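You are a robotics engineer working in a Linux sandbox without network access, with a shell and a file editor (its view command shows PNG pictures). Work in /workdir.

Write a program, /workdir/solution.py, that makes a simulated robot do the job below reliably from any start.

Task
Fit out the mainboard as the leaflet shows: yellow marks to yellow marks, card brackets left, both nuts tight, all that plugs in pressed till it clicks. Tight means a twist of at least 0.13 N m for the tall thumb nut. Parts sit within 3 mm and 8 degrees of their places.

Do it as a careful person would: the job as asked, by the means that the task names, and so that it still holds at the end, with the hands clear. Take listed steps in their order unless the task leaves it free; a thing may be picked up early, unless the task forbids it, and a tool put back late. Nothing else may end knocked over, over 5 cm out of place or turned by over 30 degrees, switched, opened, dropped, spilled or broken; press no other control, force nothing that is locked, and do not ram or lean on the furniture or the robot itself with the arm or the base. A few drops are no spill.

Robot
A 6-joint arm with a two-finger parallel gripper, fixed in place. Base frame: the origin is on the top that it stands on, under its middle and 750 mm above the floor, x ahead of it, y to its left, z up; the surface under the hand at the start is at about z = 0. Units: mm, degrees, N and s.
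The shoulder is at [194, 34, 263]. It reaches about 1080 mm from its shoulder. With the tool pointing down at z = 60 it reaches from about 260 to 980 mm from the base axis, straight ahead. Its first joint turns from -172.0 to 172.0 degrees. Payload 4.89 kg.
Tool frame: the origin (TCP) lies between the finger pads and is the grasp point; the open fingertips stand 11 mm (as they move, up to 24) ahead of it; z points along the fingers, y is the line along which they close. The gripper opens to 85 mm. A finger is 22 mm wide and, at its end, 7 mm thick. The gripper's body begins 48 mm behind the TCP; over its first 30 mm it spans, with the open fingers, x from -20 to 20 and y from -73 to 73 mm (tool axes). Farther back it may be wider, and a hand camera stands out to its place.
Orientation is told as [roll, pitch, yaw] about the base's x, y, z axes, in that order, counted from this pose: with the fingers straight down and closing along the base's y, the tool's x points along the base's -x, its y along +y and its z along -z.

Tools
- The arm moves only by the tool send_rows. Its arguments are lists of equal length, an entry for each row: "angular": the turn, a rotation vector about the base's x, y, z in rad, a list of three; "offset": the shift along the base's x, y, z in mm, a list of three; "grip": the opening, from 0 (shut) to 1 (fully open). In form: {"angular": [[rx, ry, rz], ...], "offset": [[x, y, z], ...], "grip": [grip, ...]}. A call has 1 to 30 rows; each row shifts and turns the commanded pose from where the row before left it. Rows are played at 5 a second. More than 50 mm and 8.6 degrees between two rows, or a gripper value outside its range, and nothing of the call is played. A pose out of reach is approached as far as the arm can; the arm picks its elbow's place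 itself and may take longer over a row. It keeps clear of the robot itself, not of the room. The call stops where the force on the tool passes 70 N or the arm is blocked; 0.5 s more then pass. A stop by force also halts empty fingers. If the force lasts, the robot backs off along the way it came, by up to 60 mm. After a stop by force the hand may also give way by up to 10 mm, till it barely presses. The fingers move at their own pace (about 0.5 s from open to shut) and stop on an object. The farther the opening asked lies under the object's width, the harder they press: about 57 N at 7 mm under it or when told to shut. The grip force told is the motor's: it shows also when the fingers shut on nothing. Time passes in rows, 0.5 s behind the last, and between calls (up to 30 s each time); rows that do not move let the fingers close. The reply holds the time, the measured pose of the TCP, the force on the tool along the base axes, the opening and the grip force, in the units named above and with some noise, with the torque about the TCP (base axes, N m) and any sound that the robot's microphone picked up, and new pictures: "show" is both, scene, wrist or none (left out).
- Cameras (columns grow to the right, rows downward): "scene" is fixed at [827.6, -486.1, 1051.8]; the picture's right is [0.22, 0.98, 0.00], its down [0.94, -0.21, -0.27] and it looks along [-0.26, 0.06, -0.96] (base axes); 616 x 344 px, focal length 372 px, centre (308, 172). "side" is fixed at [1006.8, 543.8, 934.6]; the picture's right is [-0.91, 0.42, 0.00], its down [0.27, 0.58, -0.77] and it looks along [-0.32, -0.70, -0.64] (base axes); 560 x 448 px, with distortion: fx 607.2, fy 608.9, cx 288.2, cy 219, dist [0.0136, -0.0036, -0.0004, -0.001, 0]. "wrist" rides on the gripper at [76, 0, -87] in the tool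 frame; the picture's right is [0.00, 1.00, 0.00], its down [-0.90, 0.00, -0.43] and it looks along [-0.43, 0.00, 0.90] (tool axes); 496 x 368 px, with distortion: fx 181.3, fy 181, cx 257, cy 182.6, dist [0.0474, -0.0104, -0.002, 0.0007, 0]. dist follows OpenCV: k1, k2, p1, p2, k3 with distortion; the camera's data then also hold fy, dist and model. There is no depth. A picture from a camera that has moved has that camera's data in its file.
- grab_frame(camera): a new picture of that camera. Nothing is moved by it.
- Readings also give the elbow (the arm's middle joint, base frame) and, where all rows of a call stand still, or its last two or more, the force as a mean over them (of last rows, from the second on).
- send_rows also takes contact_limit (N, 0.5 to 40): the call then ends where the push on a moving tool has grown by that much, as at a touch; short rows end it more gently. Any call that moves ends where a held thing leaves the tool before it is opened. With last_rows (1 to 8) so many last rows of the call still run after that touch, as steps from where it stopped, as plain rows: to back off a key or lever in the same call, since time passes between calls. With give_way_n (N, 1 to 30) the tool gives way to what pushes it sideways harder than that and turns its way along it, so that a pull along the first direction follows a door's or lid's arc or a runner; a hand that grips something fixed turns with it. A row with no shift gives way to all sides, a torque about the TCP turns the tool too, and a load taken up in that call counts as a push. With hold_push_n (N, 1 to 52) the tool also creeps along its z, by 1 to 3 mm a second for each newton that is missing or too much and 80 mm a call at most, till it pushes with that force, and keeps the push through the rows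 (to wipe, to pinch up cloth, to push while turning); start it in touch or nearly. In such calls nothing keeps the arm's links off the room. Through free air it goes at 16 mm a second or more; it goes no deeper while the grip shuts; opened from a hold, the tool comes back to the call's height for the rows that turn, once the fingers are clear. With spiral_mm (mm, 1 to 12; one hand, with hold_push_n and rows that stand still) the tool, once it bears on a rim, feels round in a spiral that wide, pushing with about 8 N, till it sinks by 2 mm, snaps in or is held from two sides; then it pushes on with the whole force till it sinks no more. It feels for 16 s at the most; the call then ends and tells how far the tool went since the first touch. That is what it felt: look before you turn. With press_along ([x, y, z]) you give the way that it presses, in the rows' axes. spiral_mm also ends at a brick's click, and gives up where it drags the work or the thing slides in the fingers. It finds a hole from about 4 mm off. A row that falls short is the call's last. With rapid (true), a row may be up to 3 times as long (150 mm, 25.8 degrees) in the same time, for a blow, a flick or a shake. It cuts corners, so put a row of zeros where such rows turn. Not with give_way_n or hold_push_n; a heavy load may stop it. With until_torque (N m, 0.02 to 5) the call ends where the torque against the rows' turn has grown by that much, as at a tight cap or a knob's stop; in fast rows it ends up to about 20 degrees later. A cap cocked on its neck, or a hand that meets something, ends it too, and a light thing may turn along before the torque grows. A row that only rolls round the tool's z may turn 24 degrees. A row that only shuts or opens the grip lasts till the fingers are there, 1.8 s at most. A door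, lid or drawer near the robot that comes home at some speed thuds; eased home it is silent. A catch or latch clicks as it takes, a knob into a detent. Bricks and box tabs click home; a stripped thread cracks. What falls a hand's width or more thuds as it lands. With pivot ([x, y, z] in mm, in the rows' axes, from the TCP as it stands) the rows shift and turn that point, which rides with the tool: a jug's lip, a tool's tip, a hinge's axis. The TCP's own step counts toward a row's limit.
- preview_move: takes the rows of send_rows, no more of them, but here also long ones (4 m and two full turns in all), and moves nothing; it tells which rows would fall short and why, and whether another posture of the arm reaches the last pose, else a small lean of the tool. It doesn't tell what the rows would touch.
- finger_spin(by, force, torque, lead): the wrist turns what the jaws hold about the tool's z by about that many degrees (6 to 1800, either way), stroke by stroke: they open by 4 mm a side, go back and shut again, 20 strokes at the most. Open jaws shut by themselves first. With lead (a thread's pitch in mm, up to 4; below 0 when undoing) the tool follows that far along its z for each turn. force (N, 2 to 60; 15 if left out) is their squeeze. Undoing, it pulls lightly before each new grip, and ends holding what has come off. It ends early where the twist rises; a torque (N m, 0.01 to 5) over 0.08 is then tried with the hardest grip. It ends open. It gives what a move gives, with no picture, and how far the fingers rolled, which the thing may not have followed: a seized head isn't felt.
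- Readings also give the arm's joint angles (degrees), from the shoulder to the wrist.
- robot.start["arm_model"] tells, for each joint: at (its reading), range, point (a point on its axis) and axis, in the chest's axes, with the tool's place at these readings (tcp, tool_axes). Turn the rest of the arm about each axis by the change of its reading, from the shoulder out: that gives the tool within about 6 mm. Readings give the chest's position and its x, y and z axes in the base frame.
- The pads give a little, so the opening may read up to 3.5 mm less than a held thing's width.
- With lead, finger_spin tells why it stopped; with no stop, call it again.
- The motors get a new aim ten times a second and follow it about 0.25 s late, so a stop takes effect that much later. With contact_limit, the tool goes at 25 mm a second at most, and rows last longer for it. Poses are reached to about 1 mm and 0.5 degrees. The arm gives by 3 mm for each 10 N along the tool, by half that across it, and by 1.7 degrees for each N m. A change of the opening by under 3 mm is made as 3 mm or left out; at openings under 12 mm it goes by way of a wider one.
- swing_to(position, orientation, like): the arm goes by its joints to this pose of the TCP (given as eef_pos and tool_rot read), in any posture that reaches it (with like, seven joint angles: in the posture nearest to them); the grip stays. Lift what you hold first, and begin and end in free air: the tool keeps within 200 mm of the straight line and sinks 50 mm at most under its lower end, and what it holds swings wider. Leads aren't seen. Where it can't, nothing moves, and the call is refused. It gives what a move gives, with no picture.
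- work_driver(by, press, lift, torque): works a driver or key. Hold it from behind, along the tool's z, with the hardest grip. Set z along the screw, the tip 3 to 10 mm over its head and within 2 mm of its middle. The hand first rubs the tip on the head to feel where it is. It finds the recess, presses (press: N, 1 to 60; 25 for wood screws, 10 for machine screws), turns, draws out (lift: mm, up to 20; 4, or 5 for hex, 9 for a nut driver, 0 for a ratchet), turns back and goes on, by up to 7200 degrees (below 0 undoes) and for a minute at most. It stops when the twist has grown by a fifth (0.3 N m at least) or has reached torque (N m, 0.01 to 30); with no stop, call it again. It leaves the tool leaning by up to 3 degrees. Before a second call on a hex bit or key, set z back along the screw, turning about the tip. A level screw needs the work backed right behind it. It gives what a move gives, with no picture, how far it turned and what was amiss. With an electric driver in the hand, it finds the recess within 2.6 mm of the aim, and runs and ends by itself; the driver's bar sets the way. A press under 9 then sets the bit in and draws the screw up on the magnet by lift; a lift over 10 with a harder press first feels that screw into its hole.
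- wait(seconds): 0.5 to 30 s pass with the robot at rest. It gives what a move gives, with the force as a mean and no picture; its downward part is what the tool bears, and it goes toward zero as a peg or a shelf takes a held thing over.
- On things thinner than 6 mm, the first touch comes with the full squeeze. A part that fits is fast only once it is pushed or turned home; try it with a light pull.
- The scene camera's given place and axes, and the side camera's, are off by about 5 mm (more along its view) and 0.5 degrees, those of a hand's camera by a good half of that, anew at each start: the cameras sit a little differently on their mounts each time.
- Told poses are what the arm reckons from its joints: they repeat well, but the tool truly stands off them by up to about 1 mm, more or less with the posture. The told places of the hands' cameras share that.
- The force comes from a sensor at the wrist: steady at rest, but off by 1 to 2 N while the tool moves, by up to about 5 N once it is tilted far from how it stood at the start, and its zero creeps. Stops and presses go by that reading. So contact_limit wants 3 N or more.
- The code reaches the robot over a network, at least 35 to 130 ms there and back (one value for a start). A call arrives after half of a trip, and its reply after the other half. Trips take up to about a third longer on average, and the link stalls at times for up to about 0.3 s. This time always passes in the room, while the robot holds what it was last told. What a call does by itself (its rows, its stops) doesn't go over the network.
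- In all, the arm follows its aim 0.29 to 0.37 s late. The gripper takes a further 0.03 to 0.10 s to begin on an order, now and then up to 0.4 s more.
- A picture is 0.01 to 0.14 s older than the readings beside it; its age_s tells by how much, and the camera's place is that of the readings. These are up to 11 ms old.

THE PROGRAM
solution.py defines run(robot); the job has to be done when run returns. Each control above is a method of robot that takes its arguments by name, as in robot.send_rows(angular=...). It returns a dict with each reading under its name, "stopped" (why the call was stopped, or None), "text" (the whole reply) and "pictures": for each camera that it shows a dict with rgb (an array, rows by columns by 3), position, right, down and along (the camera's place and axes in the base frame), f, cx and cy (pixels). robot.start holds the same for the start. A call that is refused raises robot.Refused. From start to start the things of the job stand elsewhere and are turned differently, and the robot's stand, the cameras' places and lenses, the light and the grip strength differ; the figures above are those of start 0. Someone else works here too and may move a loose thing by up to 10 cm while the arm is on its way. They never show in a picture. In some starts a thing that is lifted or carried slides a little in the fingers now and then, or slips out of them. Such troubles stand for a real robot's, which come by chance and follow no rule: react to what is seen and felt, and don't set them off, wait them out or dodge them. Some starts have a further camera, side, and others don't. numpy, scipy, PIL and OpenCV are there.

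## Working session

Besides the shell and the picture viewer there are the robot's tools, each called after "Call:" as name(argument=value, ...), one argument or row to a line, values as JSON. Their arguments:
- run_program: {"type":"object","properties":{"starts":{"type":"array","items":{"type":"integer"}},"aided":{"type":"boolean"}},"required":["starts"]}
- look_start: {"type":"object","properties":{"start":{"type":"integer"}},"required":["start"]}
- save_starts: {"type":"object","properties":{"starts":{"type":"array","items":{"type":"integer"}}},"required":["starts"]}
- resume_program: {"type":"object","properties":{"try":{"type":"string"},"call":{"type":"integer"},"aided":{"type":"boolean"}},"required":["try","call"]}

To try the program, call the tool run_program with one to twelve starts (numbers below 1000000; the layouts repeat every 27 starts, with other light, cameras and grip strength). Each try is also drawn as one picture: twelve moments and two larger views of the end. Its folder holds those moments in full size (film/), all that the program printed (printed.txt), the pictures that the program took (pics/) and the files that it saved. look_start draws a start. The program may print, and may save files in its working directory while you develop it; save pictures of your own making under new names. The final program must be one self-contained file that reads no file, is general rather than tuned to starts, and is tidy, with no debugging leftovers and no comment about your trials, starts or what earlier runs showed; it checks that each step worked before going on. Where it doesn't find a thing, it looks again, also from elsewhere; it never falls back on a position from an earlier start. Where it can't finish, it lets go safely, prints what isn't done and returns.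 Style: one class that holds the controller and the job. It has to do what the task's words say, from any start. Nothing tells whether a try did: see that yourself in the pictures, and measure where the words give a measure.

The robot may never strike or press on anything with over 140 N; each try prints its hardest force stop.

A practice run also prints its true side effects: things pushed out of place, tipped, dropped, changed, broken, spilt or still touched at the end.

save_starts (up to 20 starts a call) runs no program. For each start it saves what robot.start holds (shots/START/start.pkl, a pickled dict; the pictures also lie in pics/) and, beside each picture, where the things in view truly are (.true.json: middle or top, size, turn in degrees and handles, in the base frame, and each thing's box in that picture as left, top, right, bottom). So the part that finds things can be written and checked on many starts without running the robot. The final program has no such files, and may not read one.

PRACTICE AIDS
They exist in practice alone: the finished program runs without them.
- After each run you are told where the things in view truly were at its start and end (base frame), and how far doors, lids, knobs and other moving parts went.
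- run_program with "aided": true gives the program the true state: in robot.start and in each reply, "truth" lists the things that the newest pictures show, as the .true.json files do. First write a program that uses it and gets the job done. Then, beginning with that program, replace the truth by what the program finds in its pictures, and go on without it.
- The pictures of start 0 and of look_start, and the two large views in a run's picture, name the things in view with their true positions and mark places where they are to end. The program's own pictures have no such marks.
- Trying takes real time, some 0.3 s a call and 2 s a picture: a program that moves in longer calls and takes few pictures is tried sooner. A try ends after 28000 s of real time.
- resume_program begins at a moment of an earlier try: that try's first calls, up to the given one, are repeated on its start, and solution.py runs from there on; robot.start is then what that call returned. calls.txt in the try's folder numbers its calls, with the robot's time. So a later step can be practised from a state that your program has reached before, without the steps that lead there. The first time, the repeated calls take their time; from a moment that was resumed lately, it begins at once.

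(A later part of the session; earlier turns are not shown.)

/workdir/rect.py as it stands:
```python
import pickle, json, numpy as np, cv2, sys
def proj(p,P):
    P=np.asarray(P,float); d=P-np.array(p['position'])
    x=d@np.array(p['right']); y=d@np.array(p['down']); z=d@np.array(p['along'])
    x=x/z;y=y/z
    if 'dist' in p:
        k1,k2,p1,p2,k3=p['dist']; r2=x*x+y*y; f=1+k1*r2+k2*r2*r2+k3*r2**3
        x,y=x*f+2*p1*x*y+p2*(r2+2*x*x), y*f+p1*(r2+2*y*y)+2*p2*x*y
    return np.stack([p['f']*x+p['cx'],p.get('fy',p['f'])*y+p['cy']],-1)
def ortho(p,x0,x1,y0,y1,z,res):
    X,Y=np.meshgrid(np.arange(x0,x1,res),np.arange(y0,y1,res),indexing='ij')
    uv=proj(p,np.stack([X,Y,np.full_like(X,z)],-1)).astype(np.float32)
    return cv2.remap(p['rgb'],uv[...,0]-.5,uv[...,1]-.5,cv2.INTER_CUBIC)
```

View /workdir/v/m0.png

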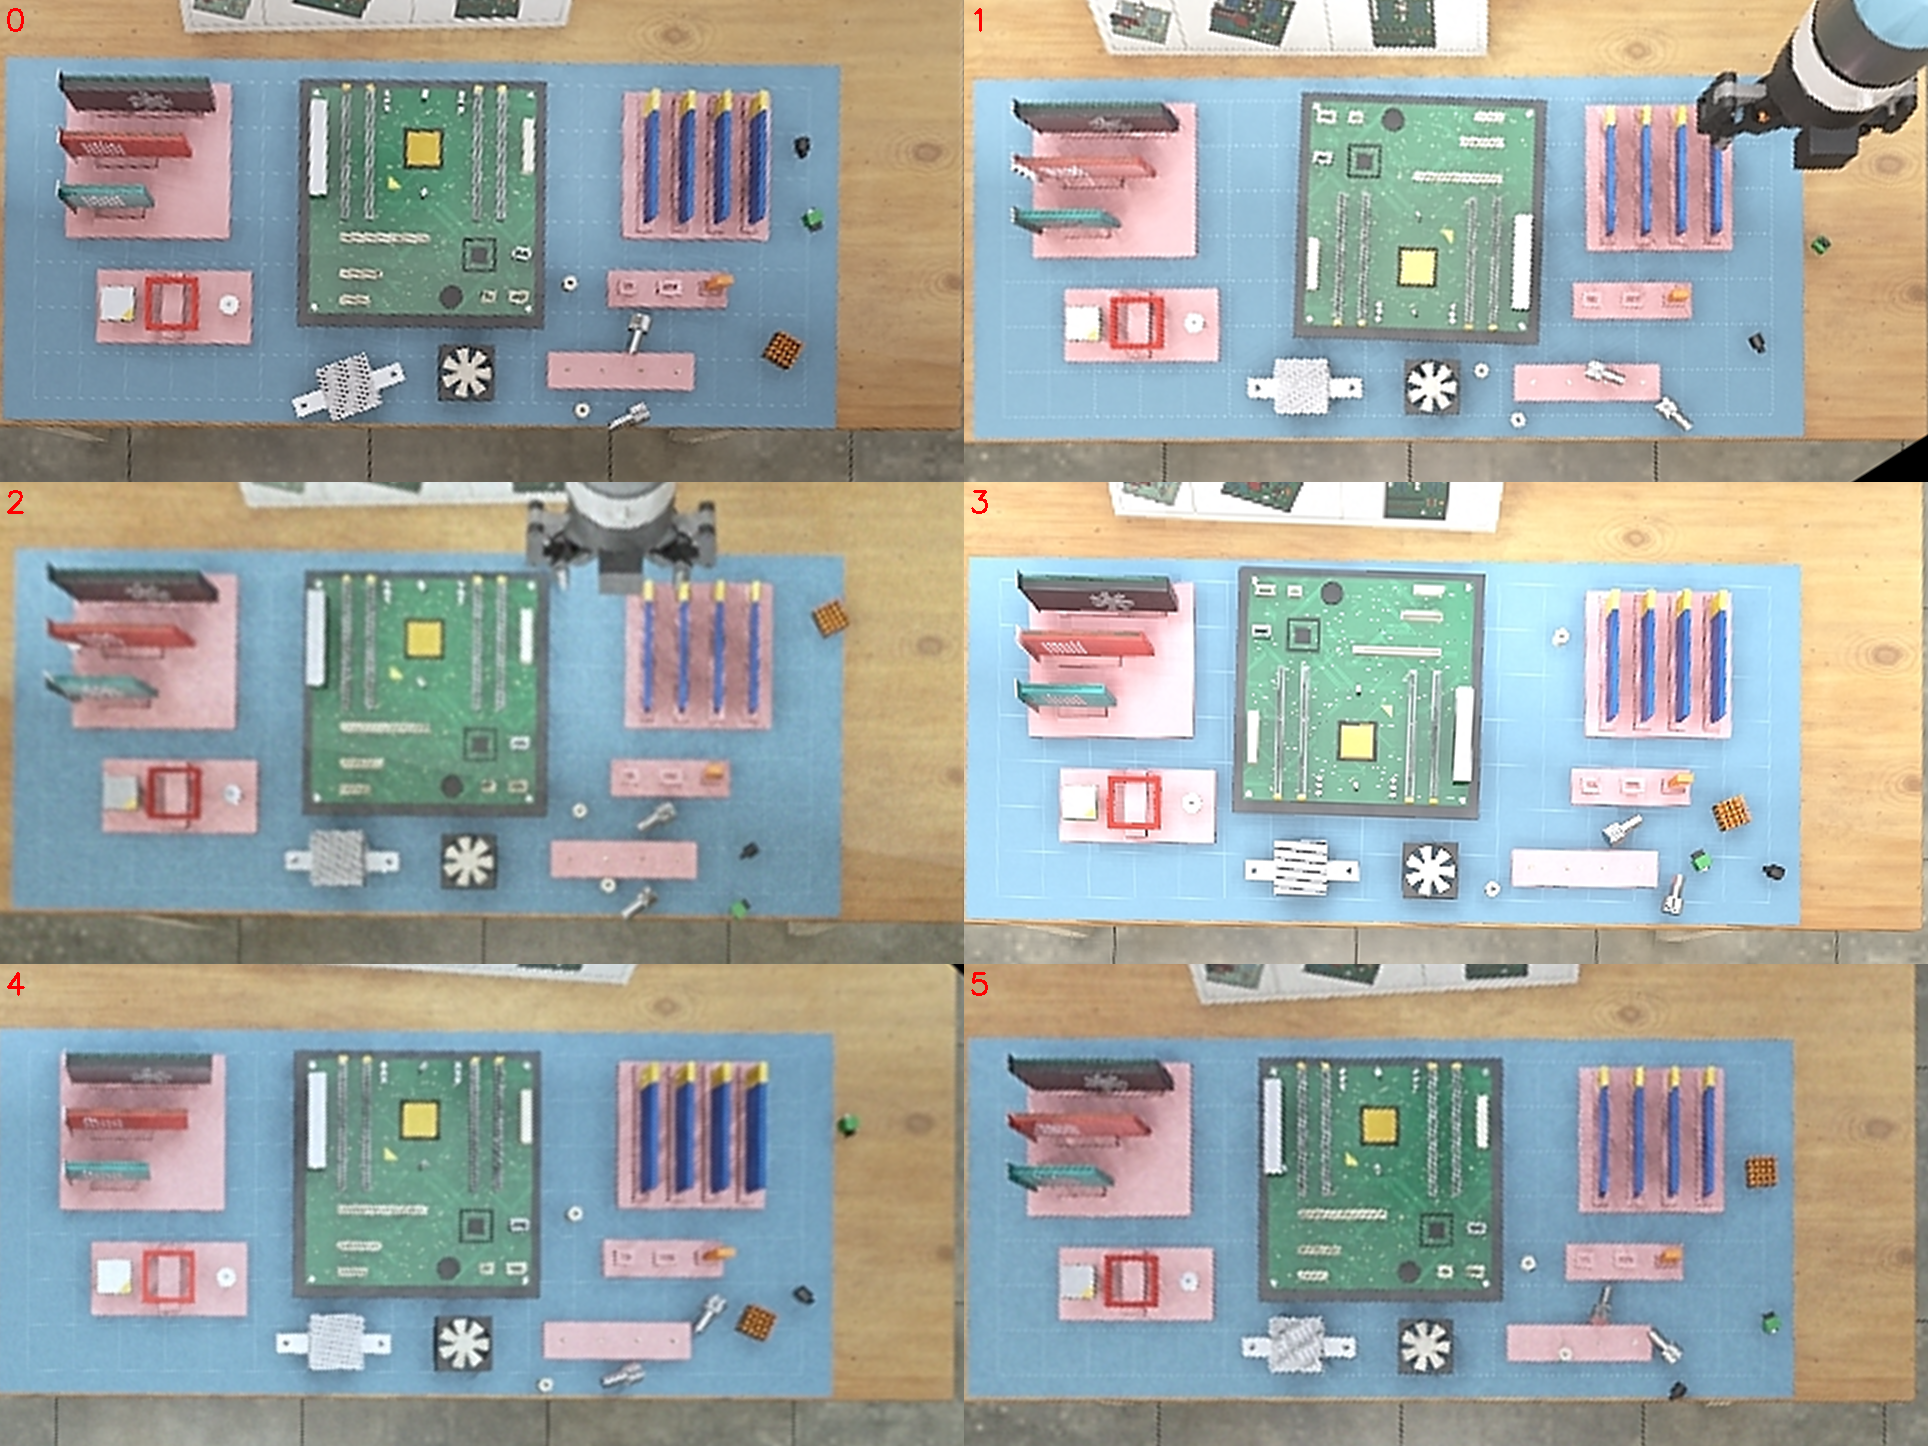

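View /workdir/v/m1.png

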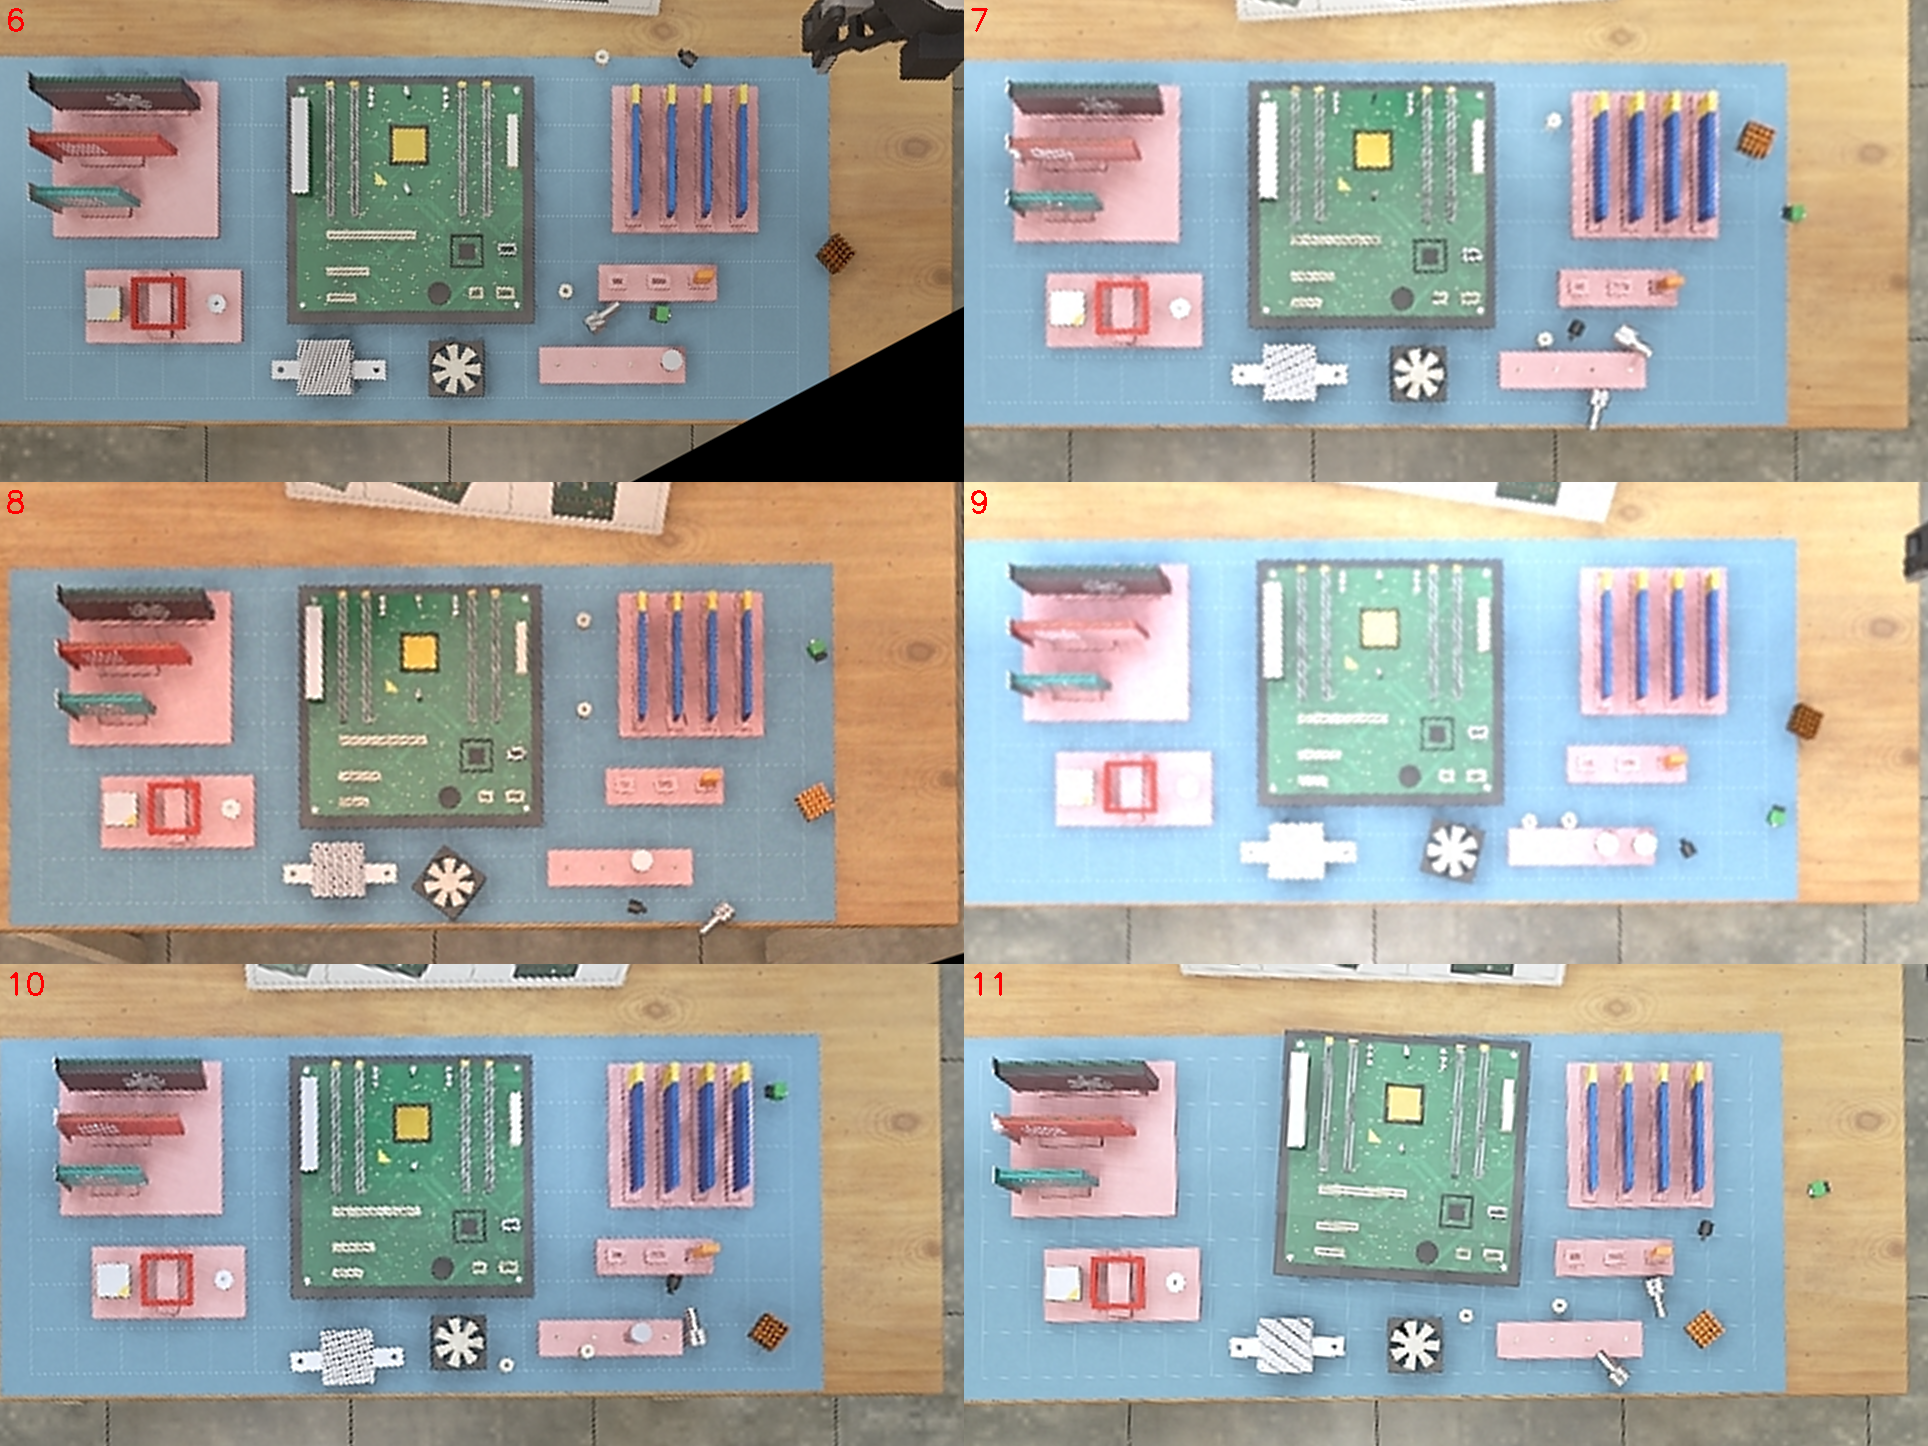

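View /workdir/v/m2.png

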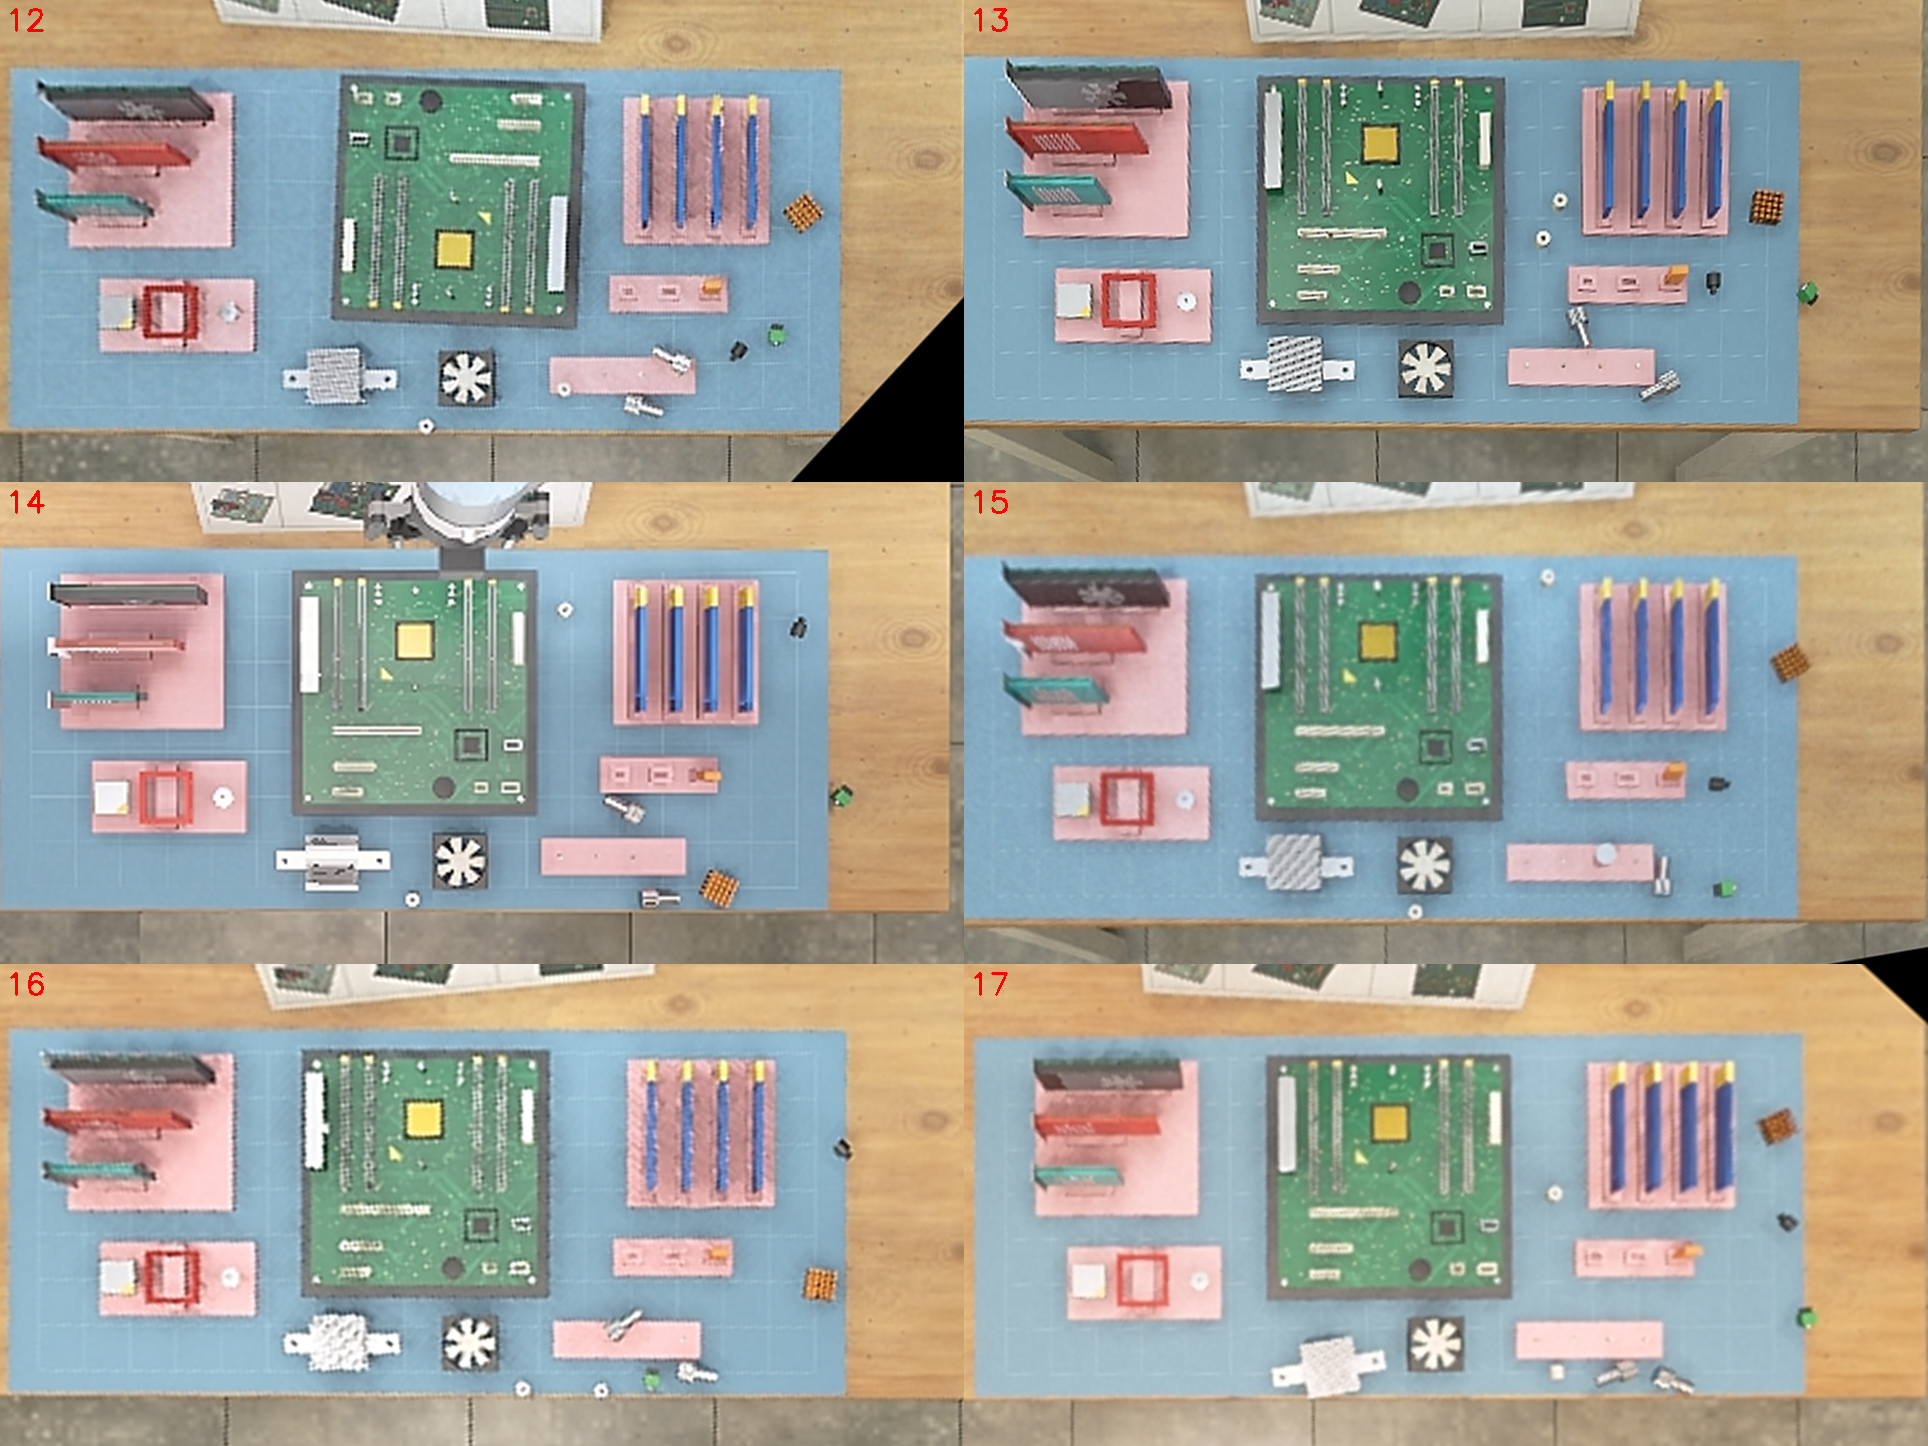

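View /workdir/v/m3.png

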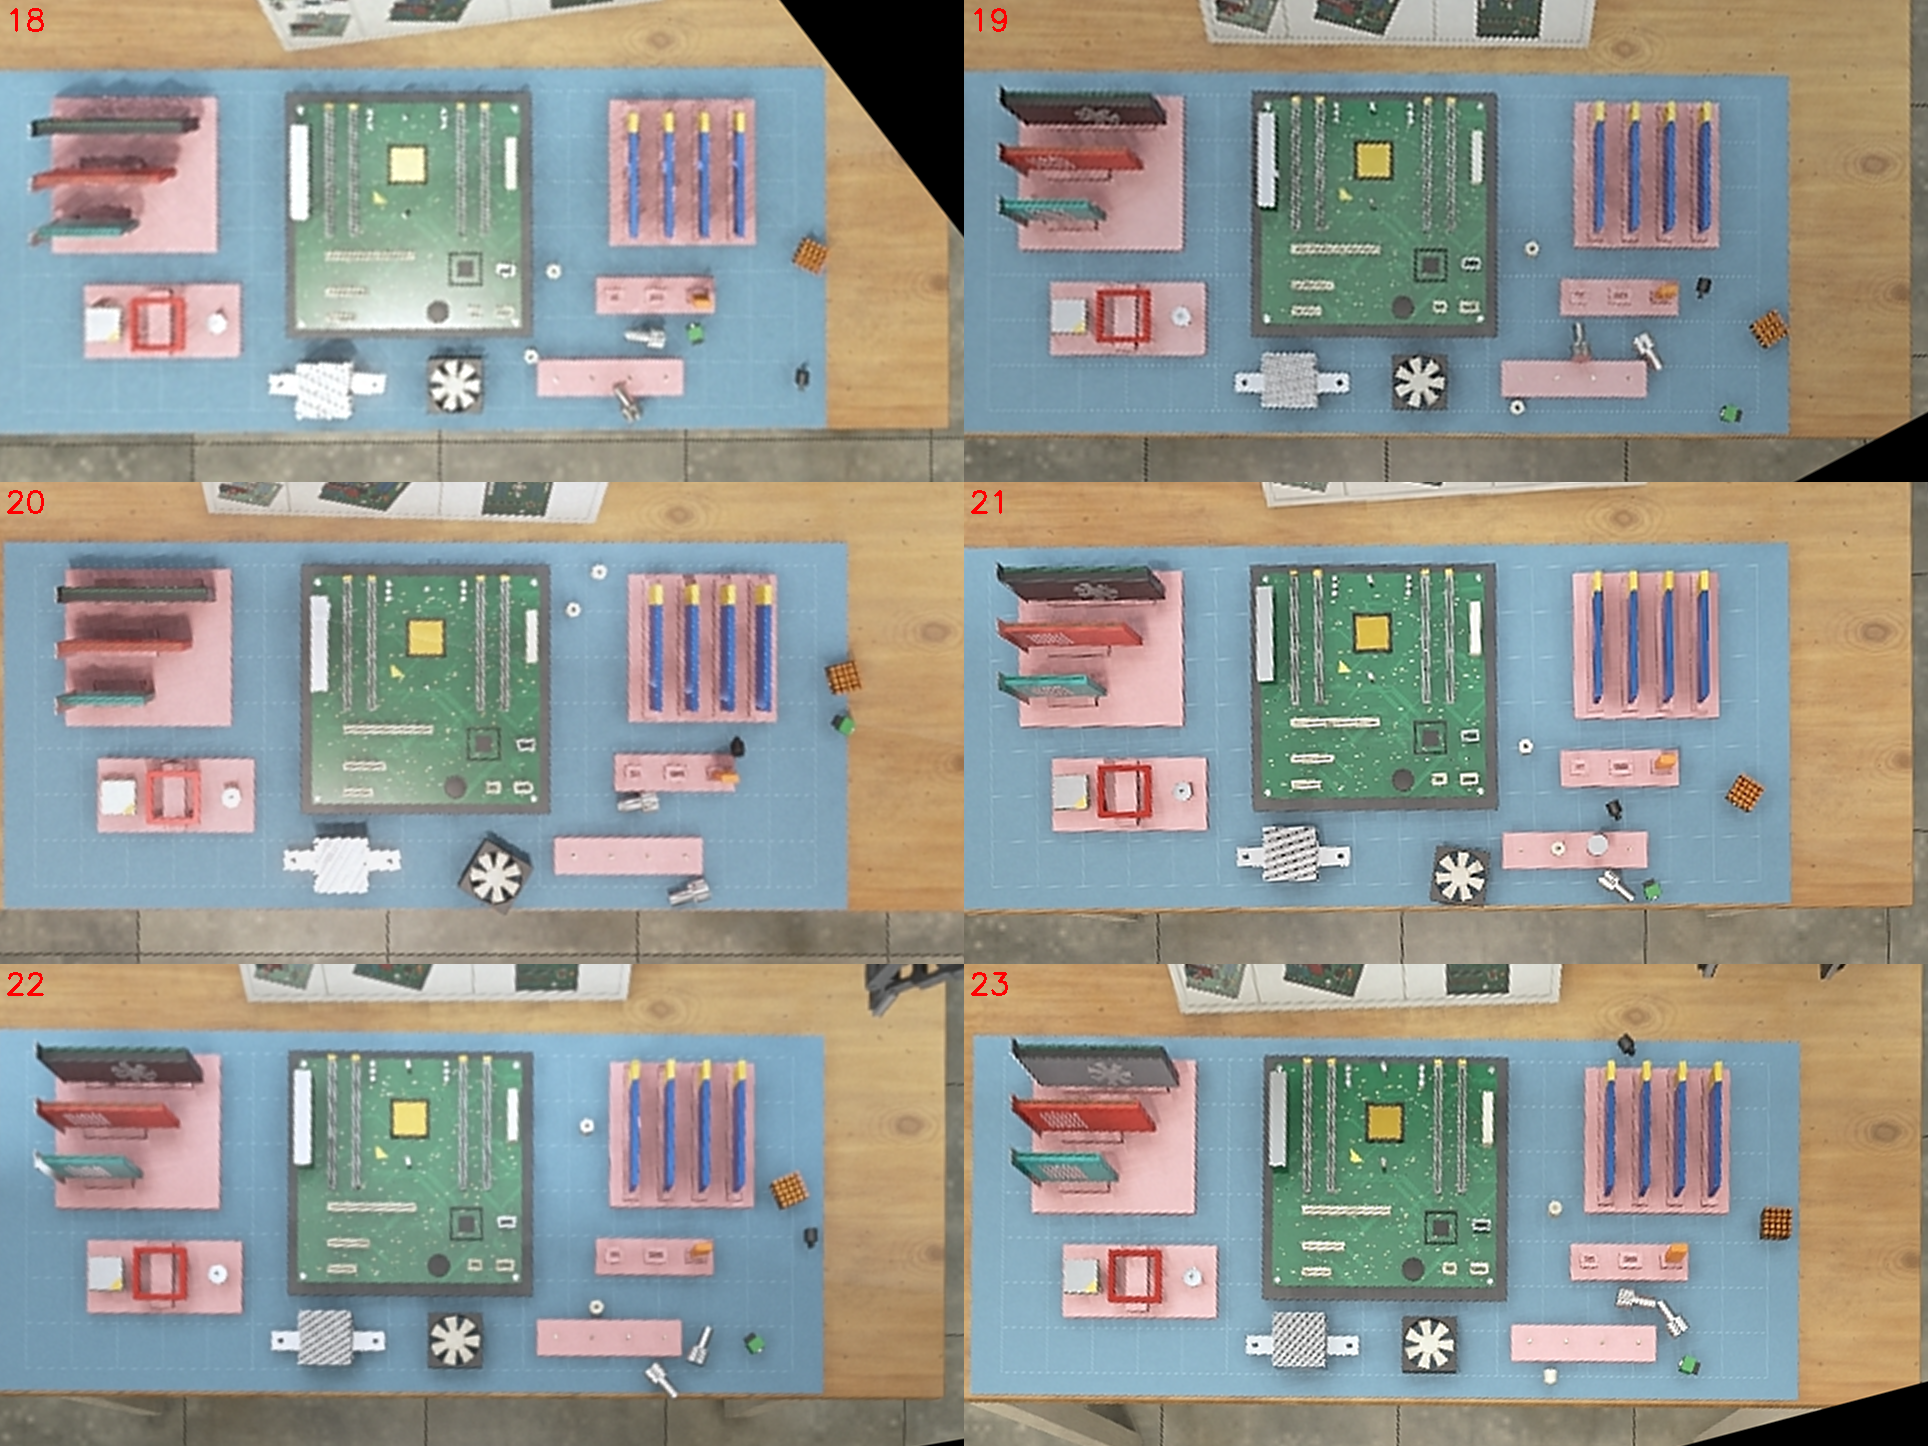

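View /workdir/v/m4.png

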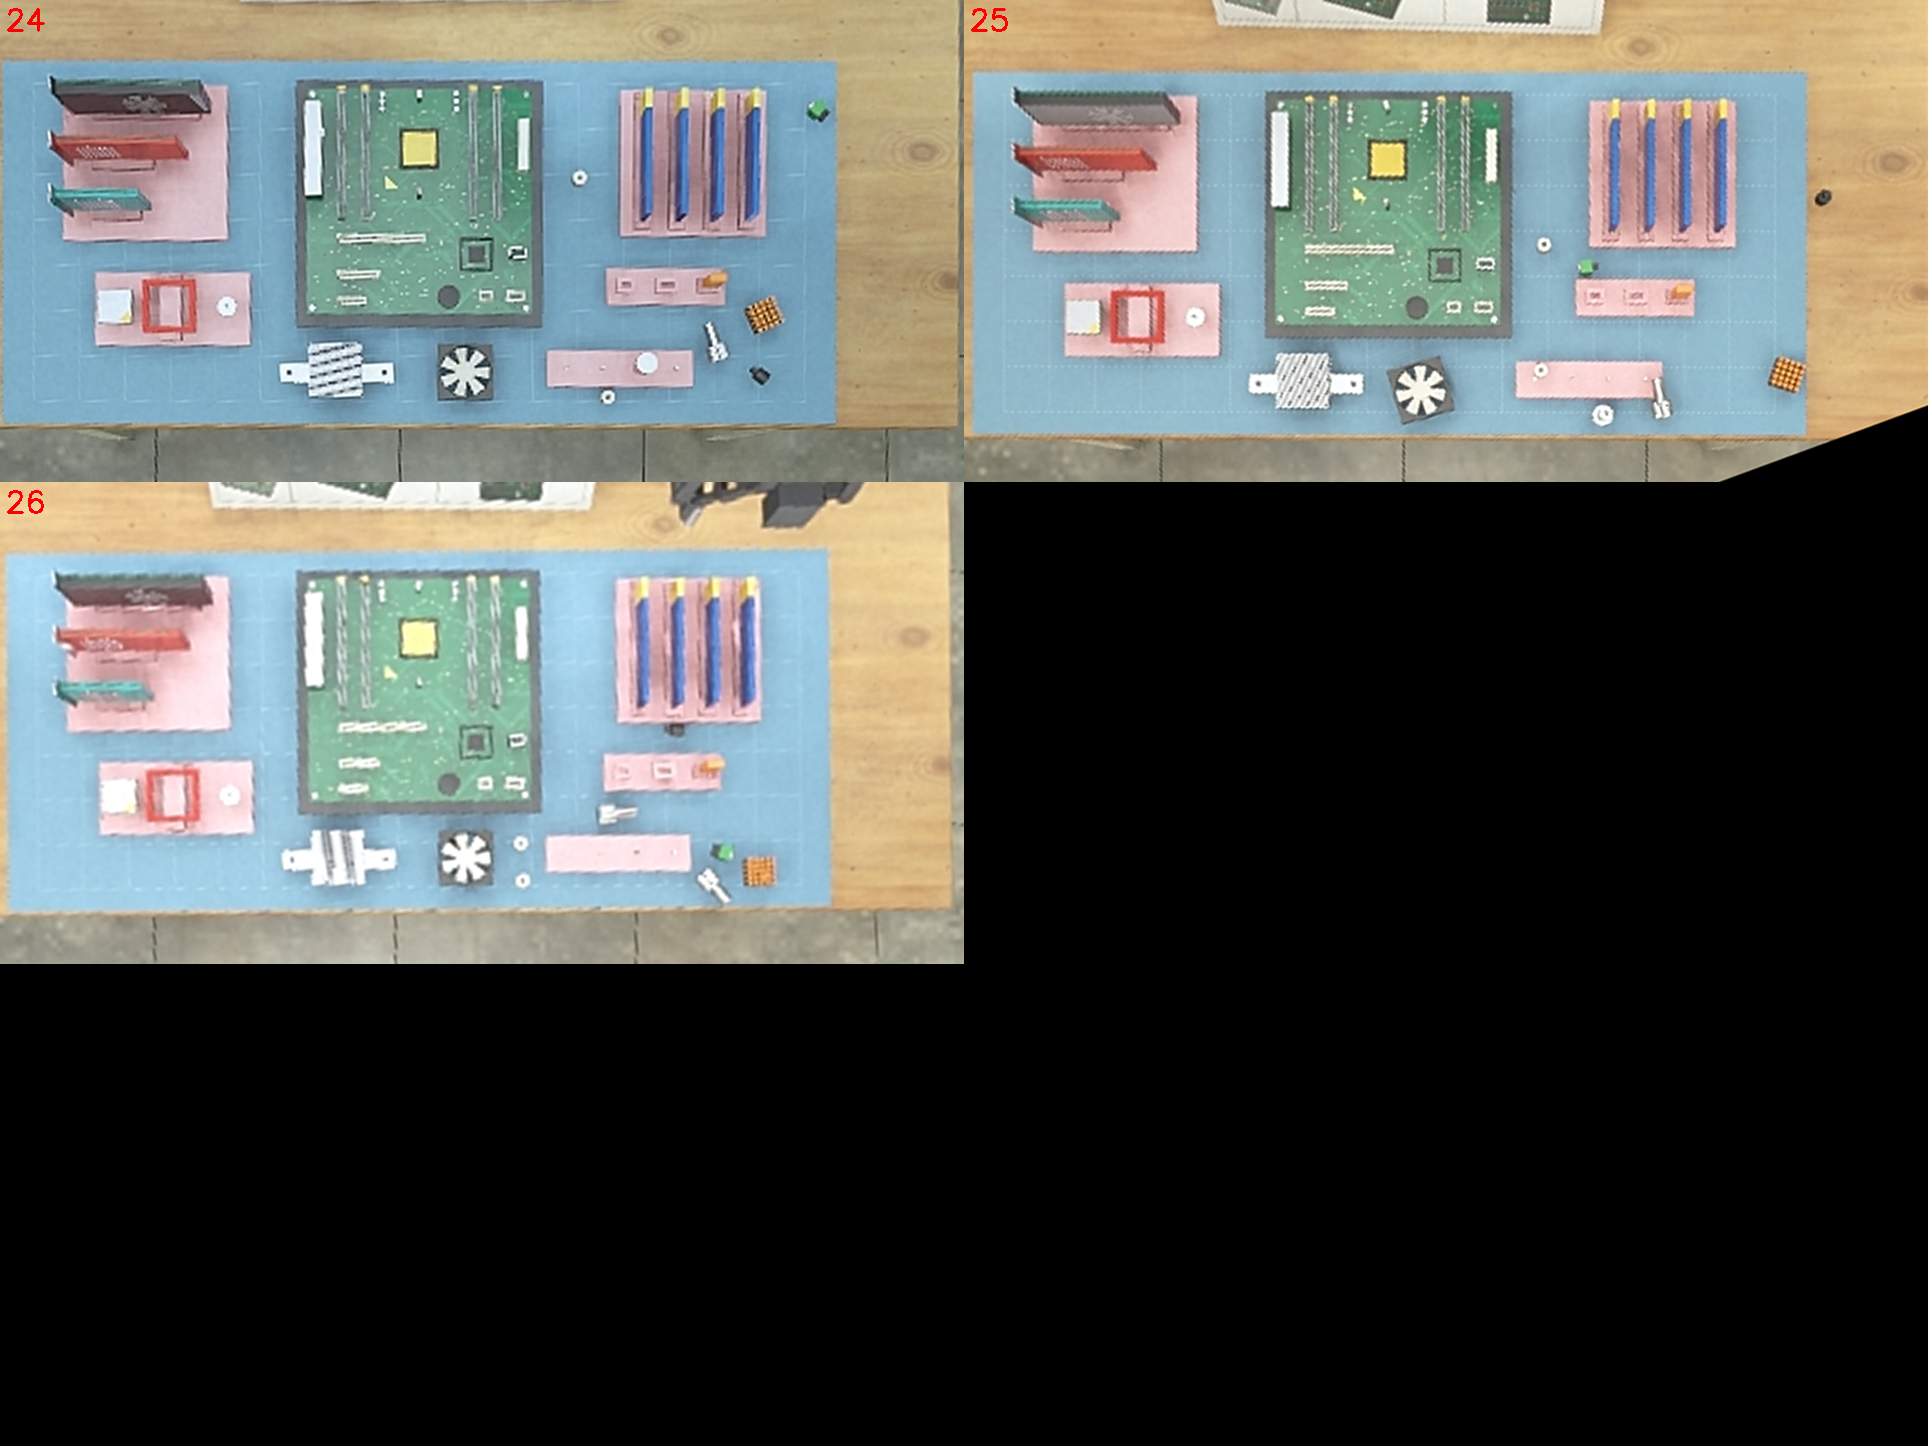

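```bash
cd /workdir; cat >> rect.py <<'E'
def ray(p,uv):
    uv=np.asarray(uv,float).reshape(-1,1,2)
    K=np.array([[p['f'],0,p['cx']],[0,p.get('fy',p['f']),p['cy']],[0,0,1]])
    n=cv2.undistortPoints(uv,K,np.array(p.get('dist',[0]*5),float)).reshape(-1,2)
    d=n[:,:1]*np.array(p['right'])+n[:,1:]*np.array(p['down'])+np.array(p['along'])
    return d/np.linalg.norm(d,axis=1,keepdims=True)
def tri(obs):
    A=np.zeros((3,3));b=np.zeros(3)
    for p,uv in obs:
        d=ray(p,uv)[0];M=np.eye(3)-np.outer(d,d);A+=M;b+=M@np.array(p['position'])
    return np.linalg.solve(A,b)
E
python3 - <<'E'
from rect import *
d=pickle.load(open('/workdir/shots/0/start.pkl','rb'))['pictures']
for a,b in [((214.5,112.5),(337,162)),((347.3,83.3),(428,253.3)),((179.3,14.3),(391.3,63))]:
    print(tri([(d['scene'],a),(d['side'],b)]))
for s in range(40):
    d=pickle.load(open(f'/workdir/shots/{s}/start.pkl','rb'))
    w=d['pictures']['wrist']
    print(s,list(d['pictures']),w['f'],w['fy'],w['cx'],w['cy'],w['dist'],np.round(w['position']-d['eef_pos'],1),w['along'],d['arm_model']['point'][0])
E
```

```text
[ 294.51919439 -662.22631741   -9.18578701]
[ 291.76939816 -239.23483027    2.29798033]
[ 149.30808509 -663.18241528  256.23540704]
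0 ['scene', 'wrist', 'side'] 181.3 181.0 257.0 182.6 [ 0.0474 -0.0104 -0.002   0.0007  0.    ] [-76.    0.5  85.7] [ 4.302e-01 -1.000e-04 -9.027e-01] [60.0, 0.0, 0.0]
1 ['scene', 'wrist', 'side'] 181.3 181.0 257.0 182.6 [ 0.0474 -0.0104 -0.002   0.0007  0.    ] [-76.    0.6  85.4] [ 4.303e-01 -8.000e-04 -9.026e-01] [60.0, 0.0, 0.0]
2 ['scene', 'wrist', 'side'] 181.3 181.0 257.0 182.6 [ 0.0474 -0.0104 -0.002   0.0007  0.    ] [-75.7  -0.2  85.4] [ 4.312e-01 -3.000e-04 -9.022e-01] [60.0, 0.0, 0.0]
3 ['scene', 'wrist', 'side'] 181.3 181.0 257.0 182.6 [ 0.0474 -0.0104 -0.002   0.0007  0.    ] [-76.7   0.5  85.6] [ 4.306e-01  5.000e-04 -9.026e-01] [60.0, 0.0, 0.0]
4 ['scene', 'wrist', 'side'] 181.3 181.0 257.0 182.6 [ 0.0474 -0.0104 -0.002   0.0007  0.    ] [-77.1  -0.4  85.5] [ 0.4307 -0.0023 -0.9025] [60.0, 0.0, 0.0]
5 ['scene', 'wrist', 'side'] 181.3 181.0 257.0 182.6 [ 0.0474 -0.0104 -0.002   0.0007  0.    ] [-76.9  -0.5  85.8] [ 0.4298 -0.0016 -0.9029] [60.0, 0.0, 0.0]
6 ['scene', 'wrist', 'side'] 181.3 181.0 257.0 182.6 [ 0.0474 -0.0104 -0.002   0.0007  0.    ] [-76.1  -0.4  86. ] [ 0.4297  0.0016 -0.9029] [60.0, 0.0, 0.0]
7 ['scene', 'wrist', 'side'] 181.3 181.0 257.0 182.6 [ 0.0474 -0.0104 -0.002   0.0007  0.    ] [-76.8   0.2  85.7] [ 4.305e-01  5.000e-04 -9.026e-01] [60.0, 0.0, 0.0]
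8 ['scene', 'wrist', 'side'] 181.3 181.0 257.0 182.6 [ 0.0474 -0.0104 -0.002   0.0007  0.    ] [-76.    0.4  85.9] [ 4.291e-01 -3.000e-04 -9.032e-01] [60.0, 0.0, 0.0]
9 ['scene', 'wrist', 'side'] 181.3 181.0 257.0 182.6 [ 0.0474 -0.0104 -0.002   0.0007  0.    ] [-76.8   0.2  85.6] [ 0.4292 -0.001  -0.9033] [60.0, 0.0, 0.0]
10 ['scene', 'wrist', 'side'] 181.3 181.0 257.0 182.6 [ 0.0474 -0.0104 -0.002   0.0007  0.    ] [-75.8  -0.3  85.9] [ 0.4294  0.002  -0.9032] [60.0, 0.0, 0.0]
11 ['scene', 'wrist', 'side'] 181.3 181.0 257.0 182.6 [ 0.0474 -0.0104 -0.002   0.0007  0.    ] [-77.4  -1.   85.5] [ 4.289e-01  5.000e-04 -9.033e-01] [60.0, 0.0, 0.0]
12 ['scene', 'wrist', 'side'] 181.3 181.0 257.0 182.6 [ 0.0474 -0.0104 -0.002   0.0007  0.    ] [-76.2  -0.5  85.7] [ 0.4309 -0.0034 -0.9024] [60.0, 0.0, 0.0]
13 ['scene', 'wrist', 'side'] 181.3 181.0 257.0 182.6 [ 0.0474 -0.0104 -0.002   0.0007  0.    ] [-76.9   0.3  85.4] [ 4.306e-01 -5.000e-04 -9.025e-01] [60.0, 0.0, 0.0]
14 ['scene', 'wrist', 'side'] 181.3 181.0 257.0 182.6 [ 0.0474 -0.0104 -0.002   0.0007  0.    ] [-75.7  -0.2  85.8] [ 0.4301 -0.0011 -0.9028] [60.0, 0.0, 0.0]
15 ['scene', 'wrist', 'side'] 181.3 181.0 257.0 182.6 [ 0.0474 -0.0104 -0.002   0.0007  0.    ] [-75.9  -0.4  85.9] [ 4.295e-01 -2.000e-04 -9.031e-01] [60.0, 0.0, 0.0]
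16 ['scene', 'wrist', 'side'] 181.3 181.0 257.0 182.6 [ 0.0474 -0.0104 -0.002   0.0007  0.    ] [-76.1  -0.4  85.7] [ 4.288e-01  1.000e-04 -9.034e-01] [60.0, 0.0, 0.0]
17 ['scene', 'wrist', 'side'] 181.3 181.0 257.0 182.6 [ 0.0474 -0.0104 -0.002   0.0007  0.    ] [-75.5   0.1  85.6] [ 0.4281 -0.0019 -0.9037] [60.0, 0.0, 0.0]
18 ['scene', 'wrist', 'side'] 181.3 181.0 257.0 182.6 [ 0.0474 -0.0104 -0.002   0.0007  0.    ] [-76.8  -0.2  85.7] [ 0.4305 -0.0015 -0.9026] [60.0, 0.0, 0.0]
19 ['scene', 'wrist', 'side'] 181.3 181.0 257.0 182.6 [ 0.0474 -0.0104 -0.002   0.0007  0.    ] [-75.9  -0.4  85.7] [ 0.4301 -0.001  -0.9028] [60.0, 0.0, 0.0]
20 ['scene', 'wrist', 'side'] 181.3 181.0 257.0 182.6 [ 0.0474 -0.0104 -0.002   0.0007  0.    ] [-77.    0.2  85.5] [ 4.311e-01  8.000e-04 -9.023e-01] [60.0, 0.0, 0.0]
21 ['scene', 'wrist', 'side'] 181.3 181.0 257.0 182.6 [ 0.0474 -0.0104 -0.002   0.0007  0.    ] [-76.6  -0.6  85.7] [ 0.4302  0.0024 -0.9027] [60.0, 0.0, 0.0]
22 ['scene', 'wrist', 'side'] 181.3 181.0 257.0 182.6 [ 0.0474 -0.0104 -0.002   0.0007  0.    ] [-77.    0.4  85.6] [ 0.4287 -0.0012 -0.9034] [60.0, 0.0, 0.0]
23 ['scene', 'wrist', 'side'] 181.3 181.0 257.0 182.6 [ 0.0474 -0.0104 -0.002   0.0007  0.    ] [-76.5  -0.7  85.8] [ 0.4297  0.0019 -0.903 ] [60.0, 0.0, 0.0]
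24 ['scene', 'wrist', 'side'] 181.3 181.0 257.0 182.6 [ 0.0474 -0.0104 -0.002   0.0007  0.    ] [-76.2  -0.4  85.8] [ 4.305e-01 -4.000e-04 -9.026e-01] [60.0, 0.0, 0.0]
25 ['scene', 'wrist', 'side'] 181.3 181.0 257.0 182.6 [ 0.0474 -0.0104 -0.002   0.0007  0.    ] [-75.7  -0.1  85.6] [ 4.303e-01 -6.000e-04 -9.027e-01] [60.0, 0.0, 0.0]
26 ['scene', 'wrist', 'side'] 181.3 181.0 257.0 182.6 [ 0.0474 -0.0104 -0.002   0.0007  0.    ] [-77.   -0.4  85.7] [ 4.321e-01 -9.000e-04 -9.019e-01] [60.0, 0.0, 0.0]
27 ['scene', 'wrist', 'side'] 181.3 181.0 257.0 182.6 [ 0.0474 -0.0104 -0.002   0.0007  0.    ] [-77.4   0.2  85.3] [ 4.326e-01  3.000e-04 -9.016e-01] [60.0, 0.0, 0.0]
28 ['scene', 'wrist', 'side'] 181.3 181.0 257.0 182.6 [ 0.0474 -0.0104 -0.002   0.0007  0.    ] [-76.2   0.7  85.7] [ 0.4288 -0.0023 -0.9034] [60.0, 0.0, 0.0]
29 ['scene', 'wrist', 'side'] 181.3 181.0 257.0 182.6 [ 0.0474 -0.0104 -0.002   0.0007  0.    ] [-76.8  -0.8  85.5] [ 4.335e-01  6.000e-04 -9.011e-01] [60.0, 0.0, 0.0]
30 ['scene', 'wrist', 'side'] 181.3 181.0 257.0 182.6 [ 0.0474 -0.0104 -0.002   0.0007  0.    ] [-75.7  -0.3  85.8] [ 0.4282  0.0028 -0.9036] [60.0, 0.0, 0.0]
31 ['scene', 'wrist', 'side'] 181.3 181.0 257.0 182.6 [ 0.0474 -0.0104 -0.002   0.0007  0.    ] [-76.1  -0.5  85.8] [ 4.292e-01  3.000e-04 -9.032e-01] [60.0, 0.0, 0.0]
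32 ['scene', 'wrist', 'side'] 181.3 181.0 257.0 182.6 [ 0.0474 -0.0104 -0.002   0.0007  0.    ] [-75.6  -0.5  85.5] [ 4.298e-01  3.000e-04 -9.030e-01] [60.0, 0.0, 0.0]
33 ['scene', 'wrist', 'side'] 181.3 181.0 257.0 182.6 [ 0.0474 -0.0104 -0.002   0.0007  0.    ] [-76.5   0.4  85.6] [ 0.4311 -0.0012 -0.9024] [60.0, 0.0, 0.0]
34 ['scene', 'wrist', 'side'] 181.3 181.0 257.0 182.6 [ 0.0474 -0.0104 -0.002   0.0007  0.    ] [-76.1   0.8  85.4] [ 4.313e-01  6.000e-04 -9.022e-01] [60.0, 0.0, 0.0]
35 ['scene', 'wrist', 'side'] 181.3 181.0 257.0 182.6 [ 0.0474 -0.0104 -0.002   0.0007  0.    ] [-77.    0.1  86. ] [ 0.4295 -0.002  -0.9031] [60.0, 0.0, 0.0]
36 ['scene', 'wrist', 'side'] 181.3 181.0 257.0 182.6 [ 0.0474 -0.0104 -0.002   0.0007  0.    ] [-75.7   0.   86.1] [ 4.300e-01 -4.000e-04 -9.028e-01] [60.0, 0.0, 0.0]
37 ['scene', 'wrist', 'side'] 181.3 181.0 257.0 182.6 [ 0.0474 -0.0104 -0.002   0.0007  0.    ] [-76.2  -0.4  85.7] [ 4.308e-01  5.000e-04 -9.024e-01] [60.0, 0.0, 0.0]
38 ['scene', 'wrist', 'side'] 181.3 181.0 257.0 182.6 [ 0.0474 -0.0104 -0.002   0.0007  0.    ] [-76.8  -0.4  85.7] [ 0.4301  0.0025 -0.9028] [60.0, 0.0, 0.0]
39 ['scene', 'wrist', 'side'] 181.3 181.0 257.0 182.6 [ 0.0474 -0.0104 -0.002   0.0007  0.    ] [-75.7   0.1  85.4] [ 4.300e-01 -9.000e-04 -9.028e-01] [60.0, 0.0, 0.0]
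```

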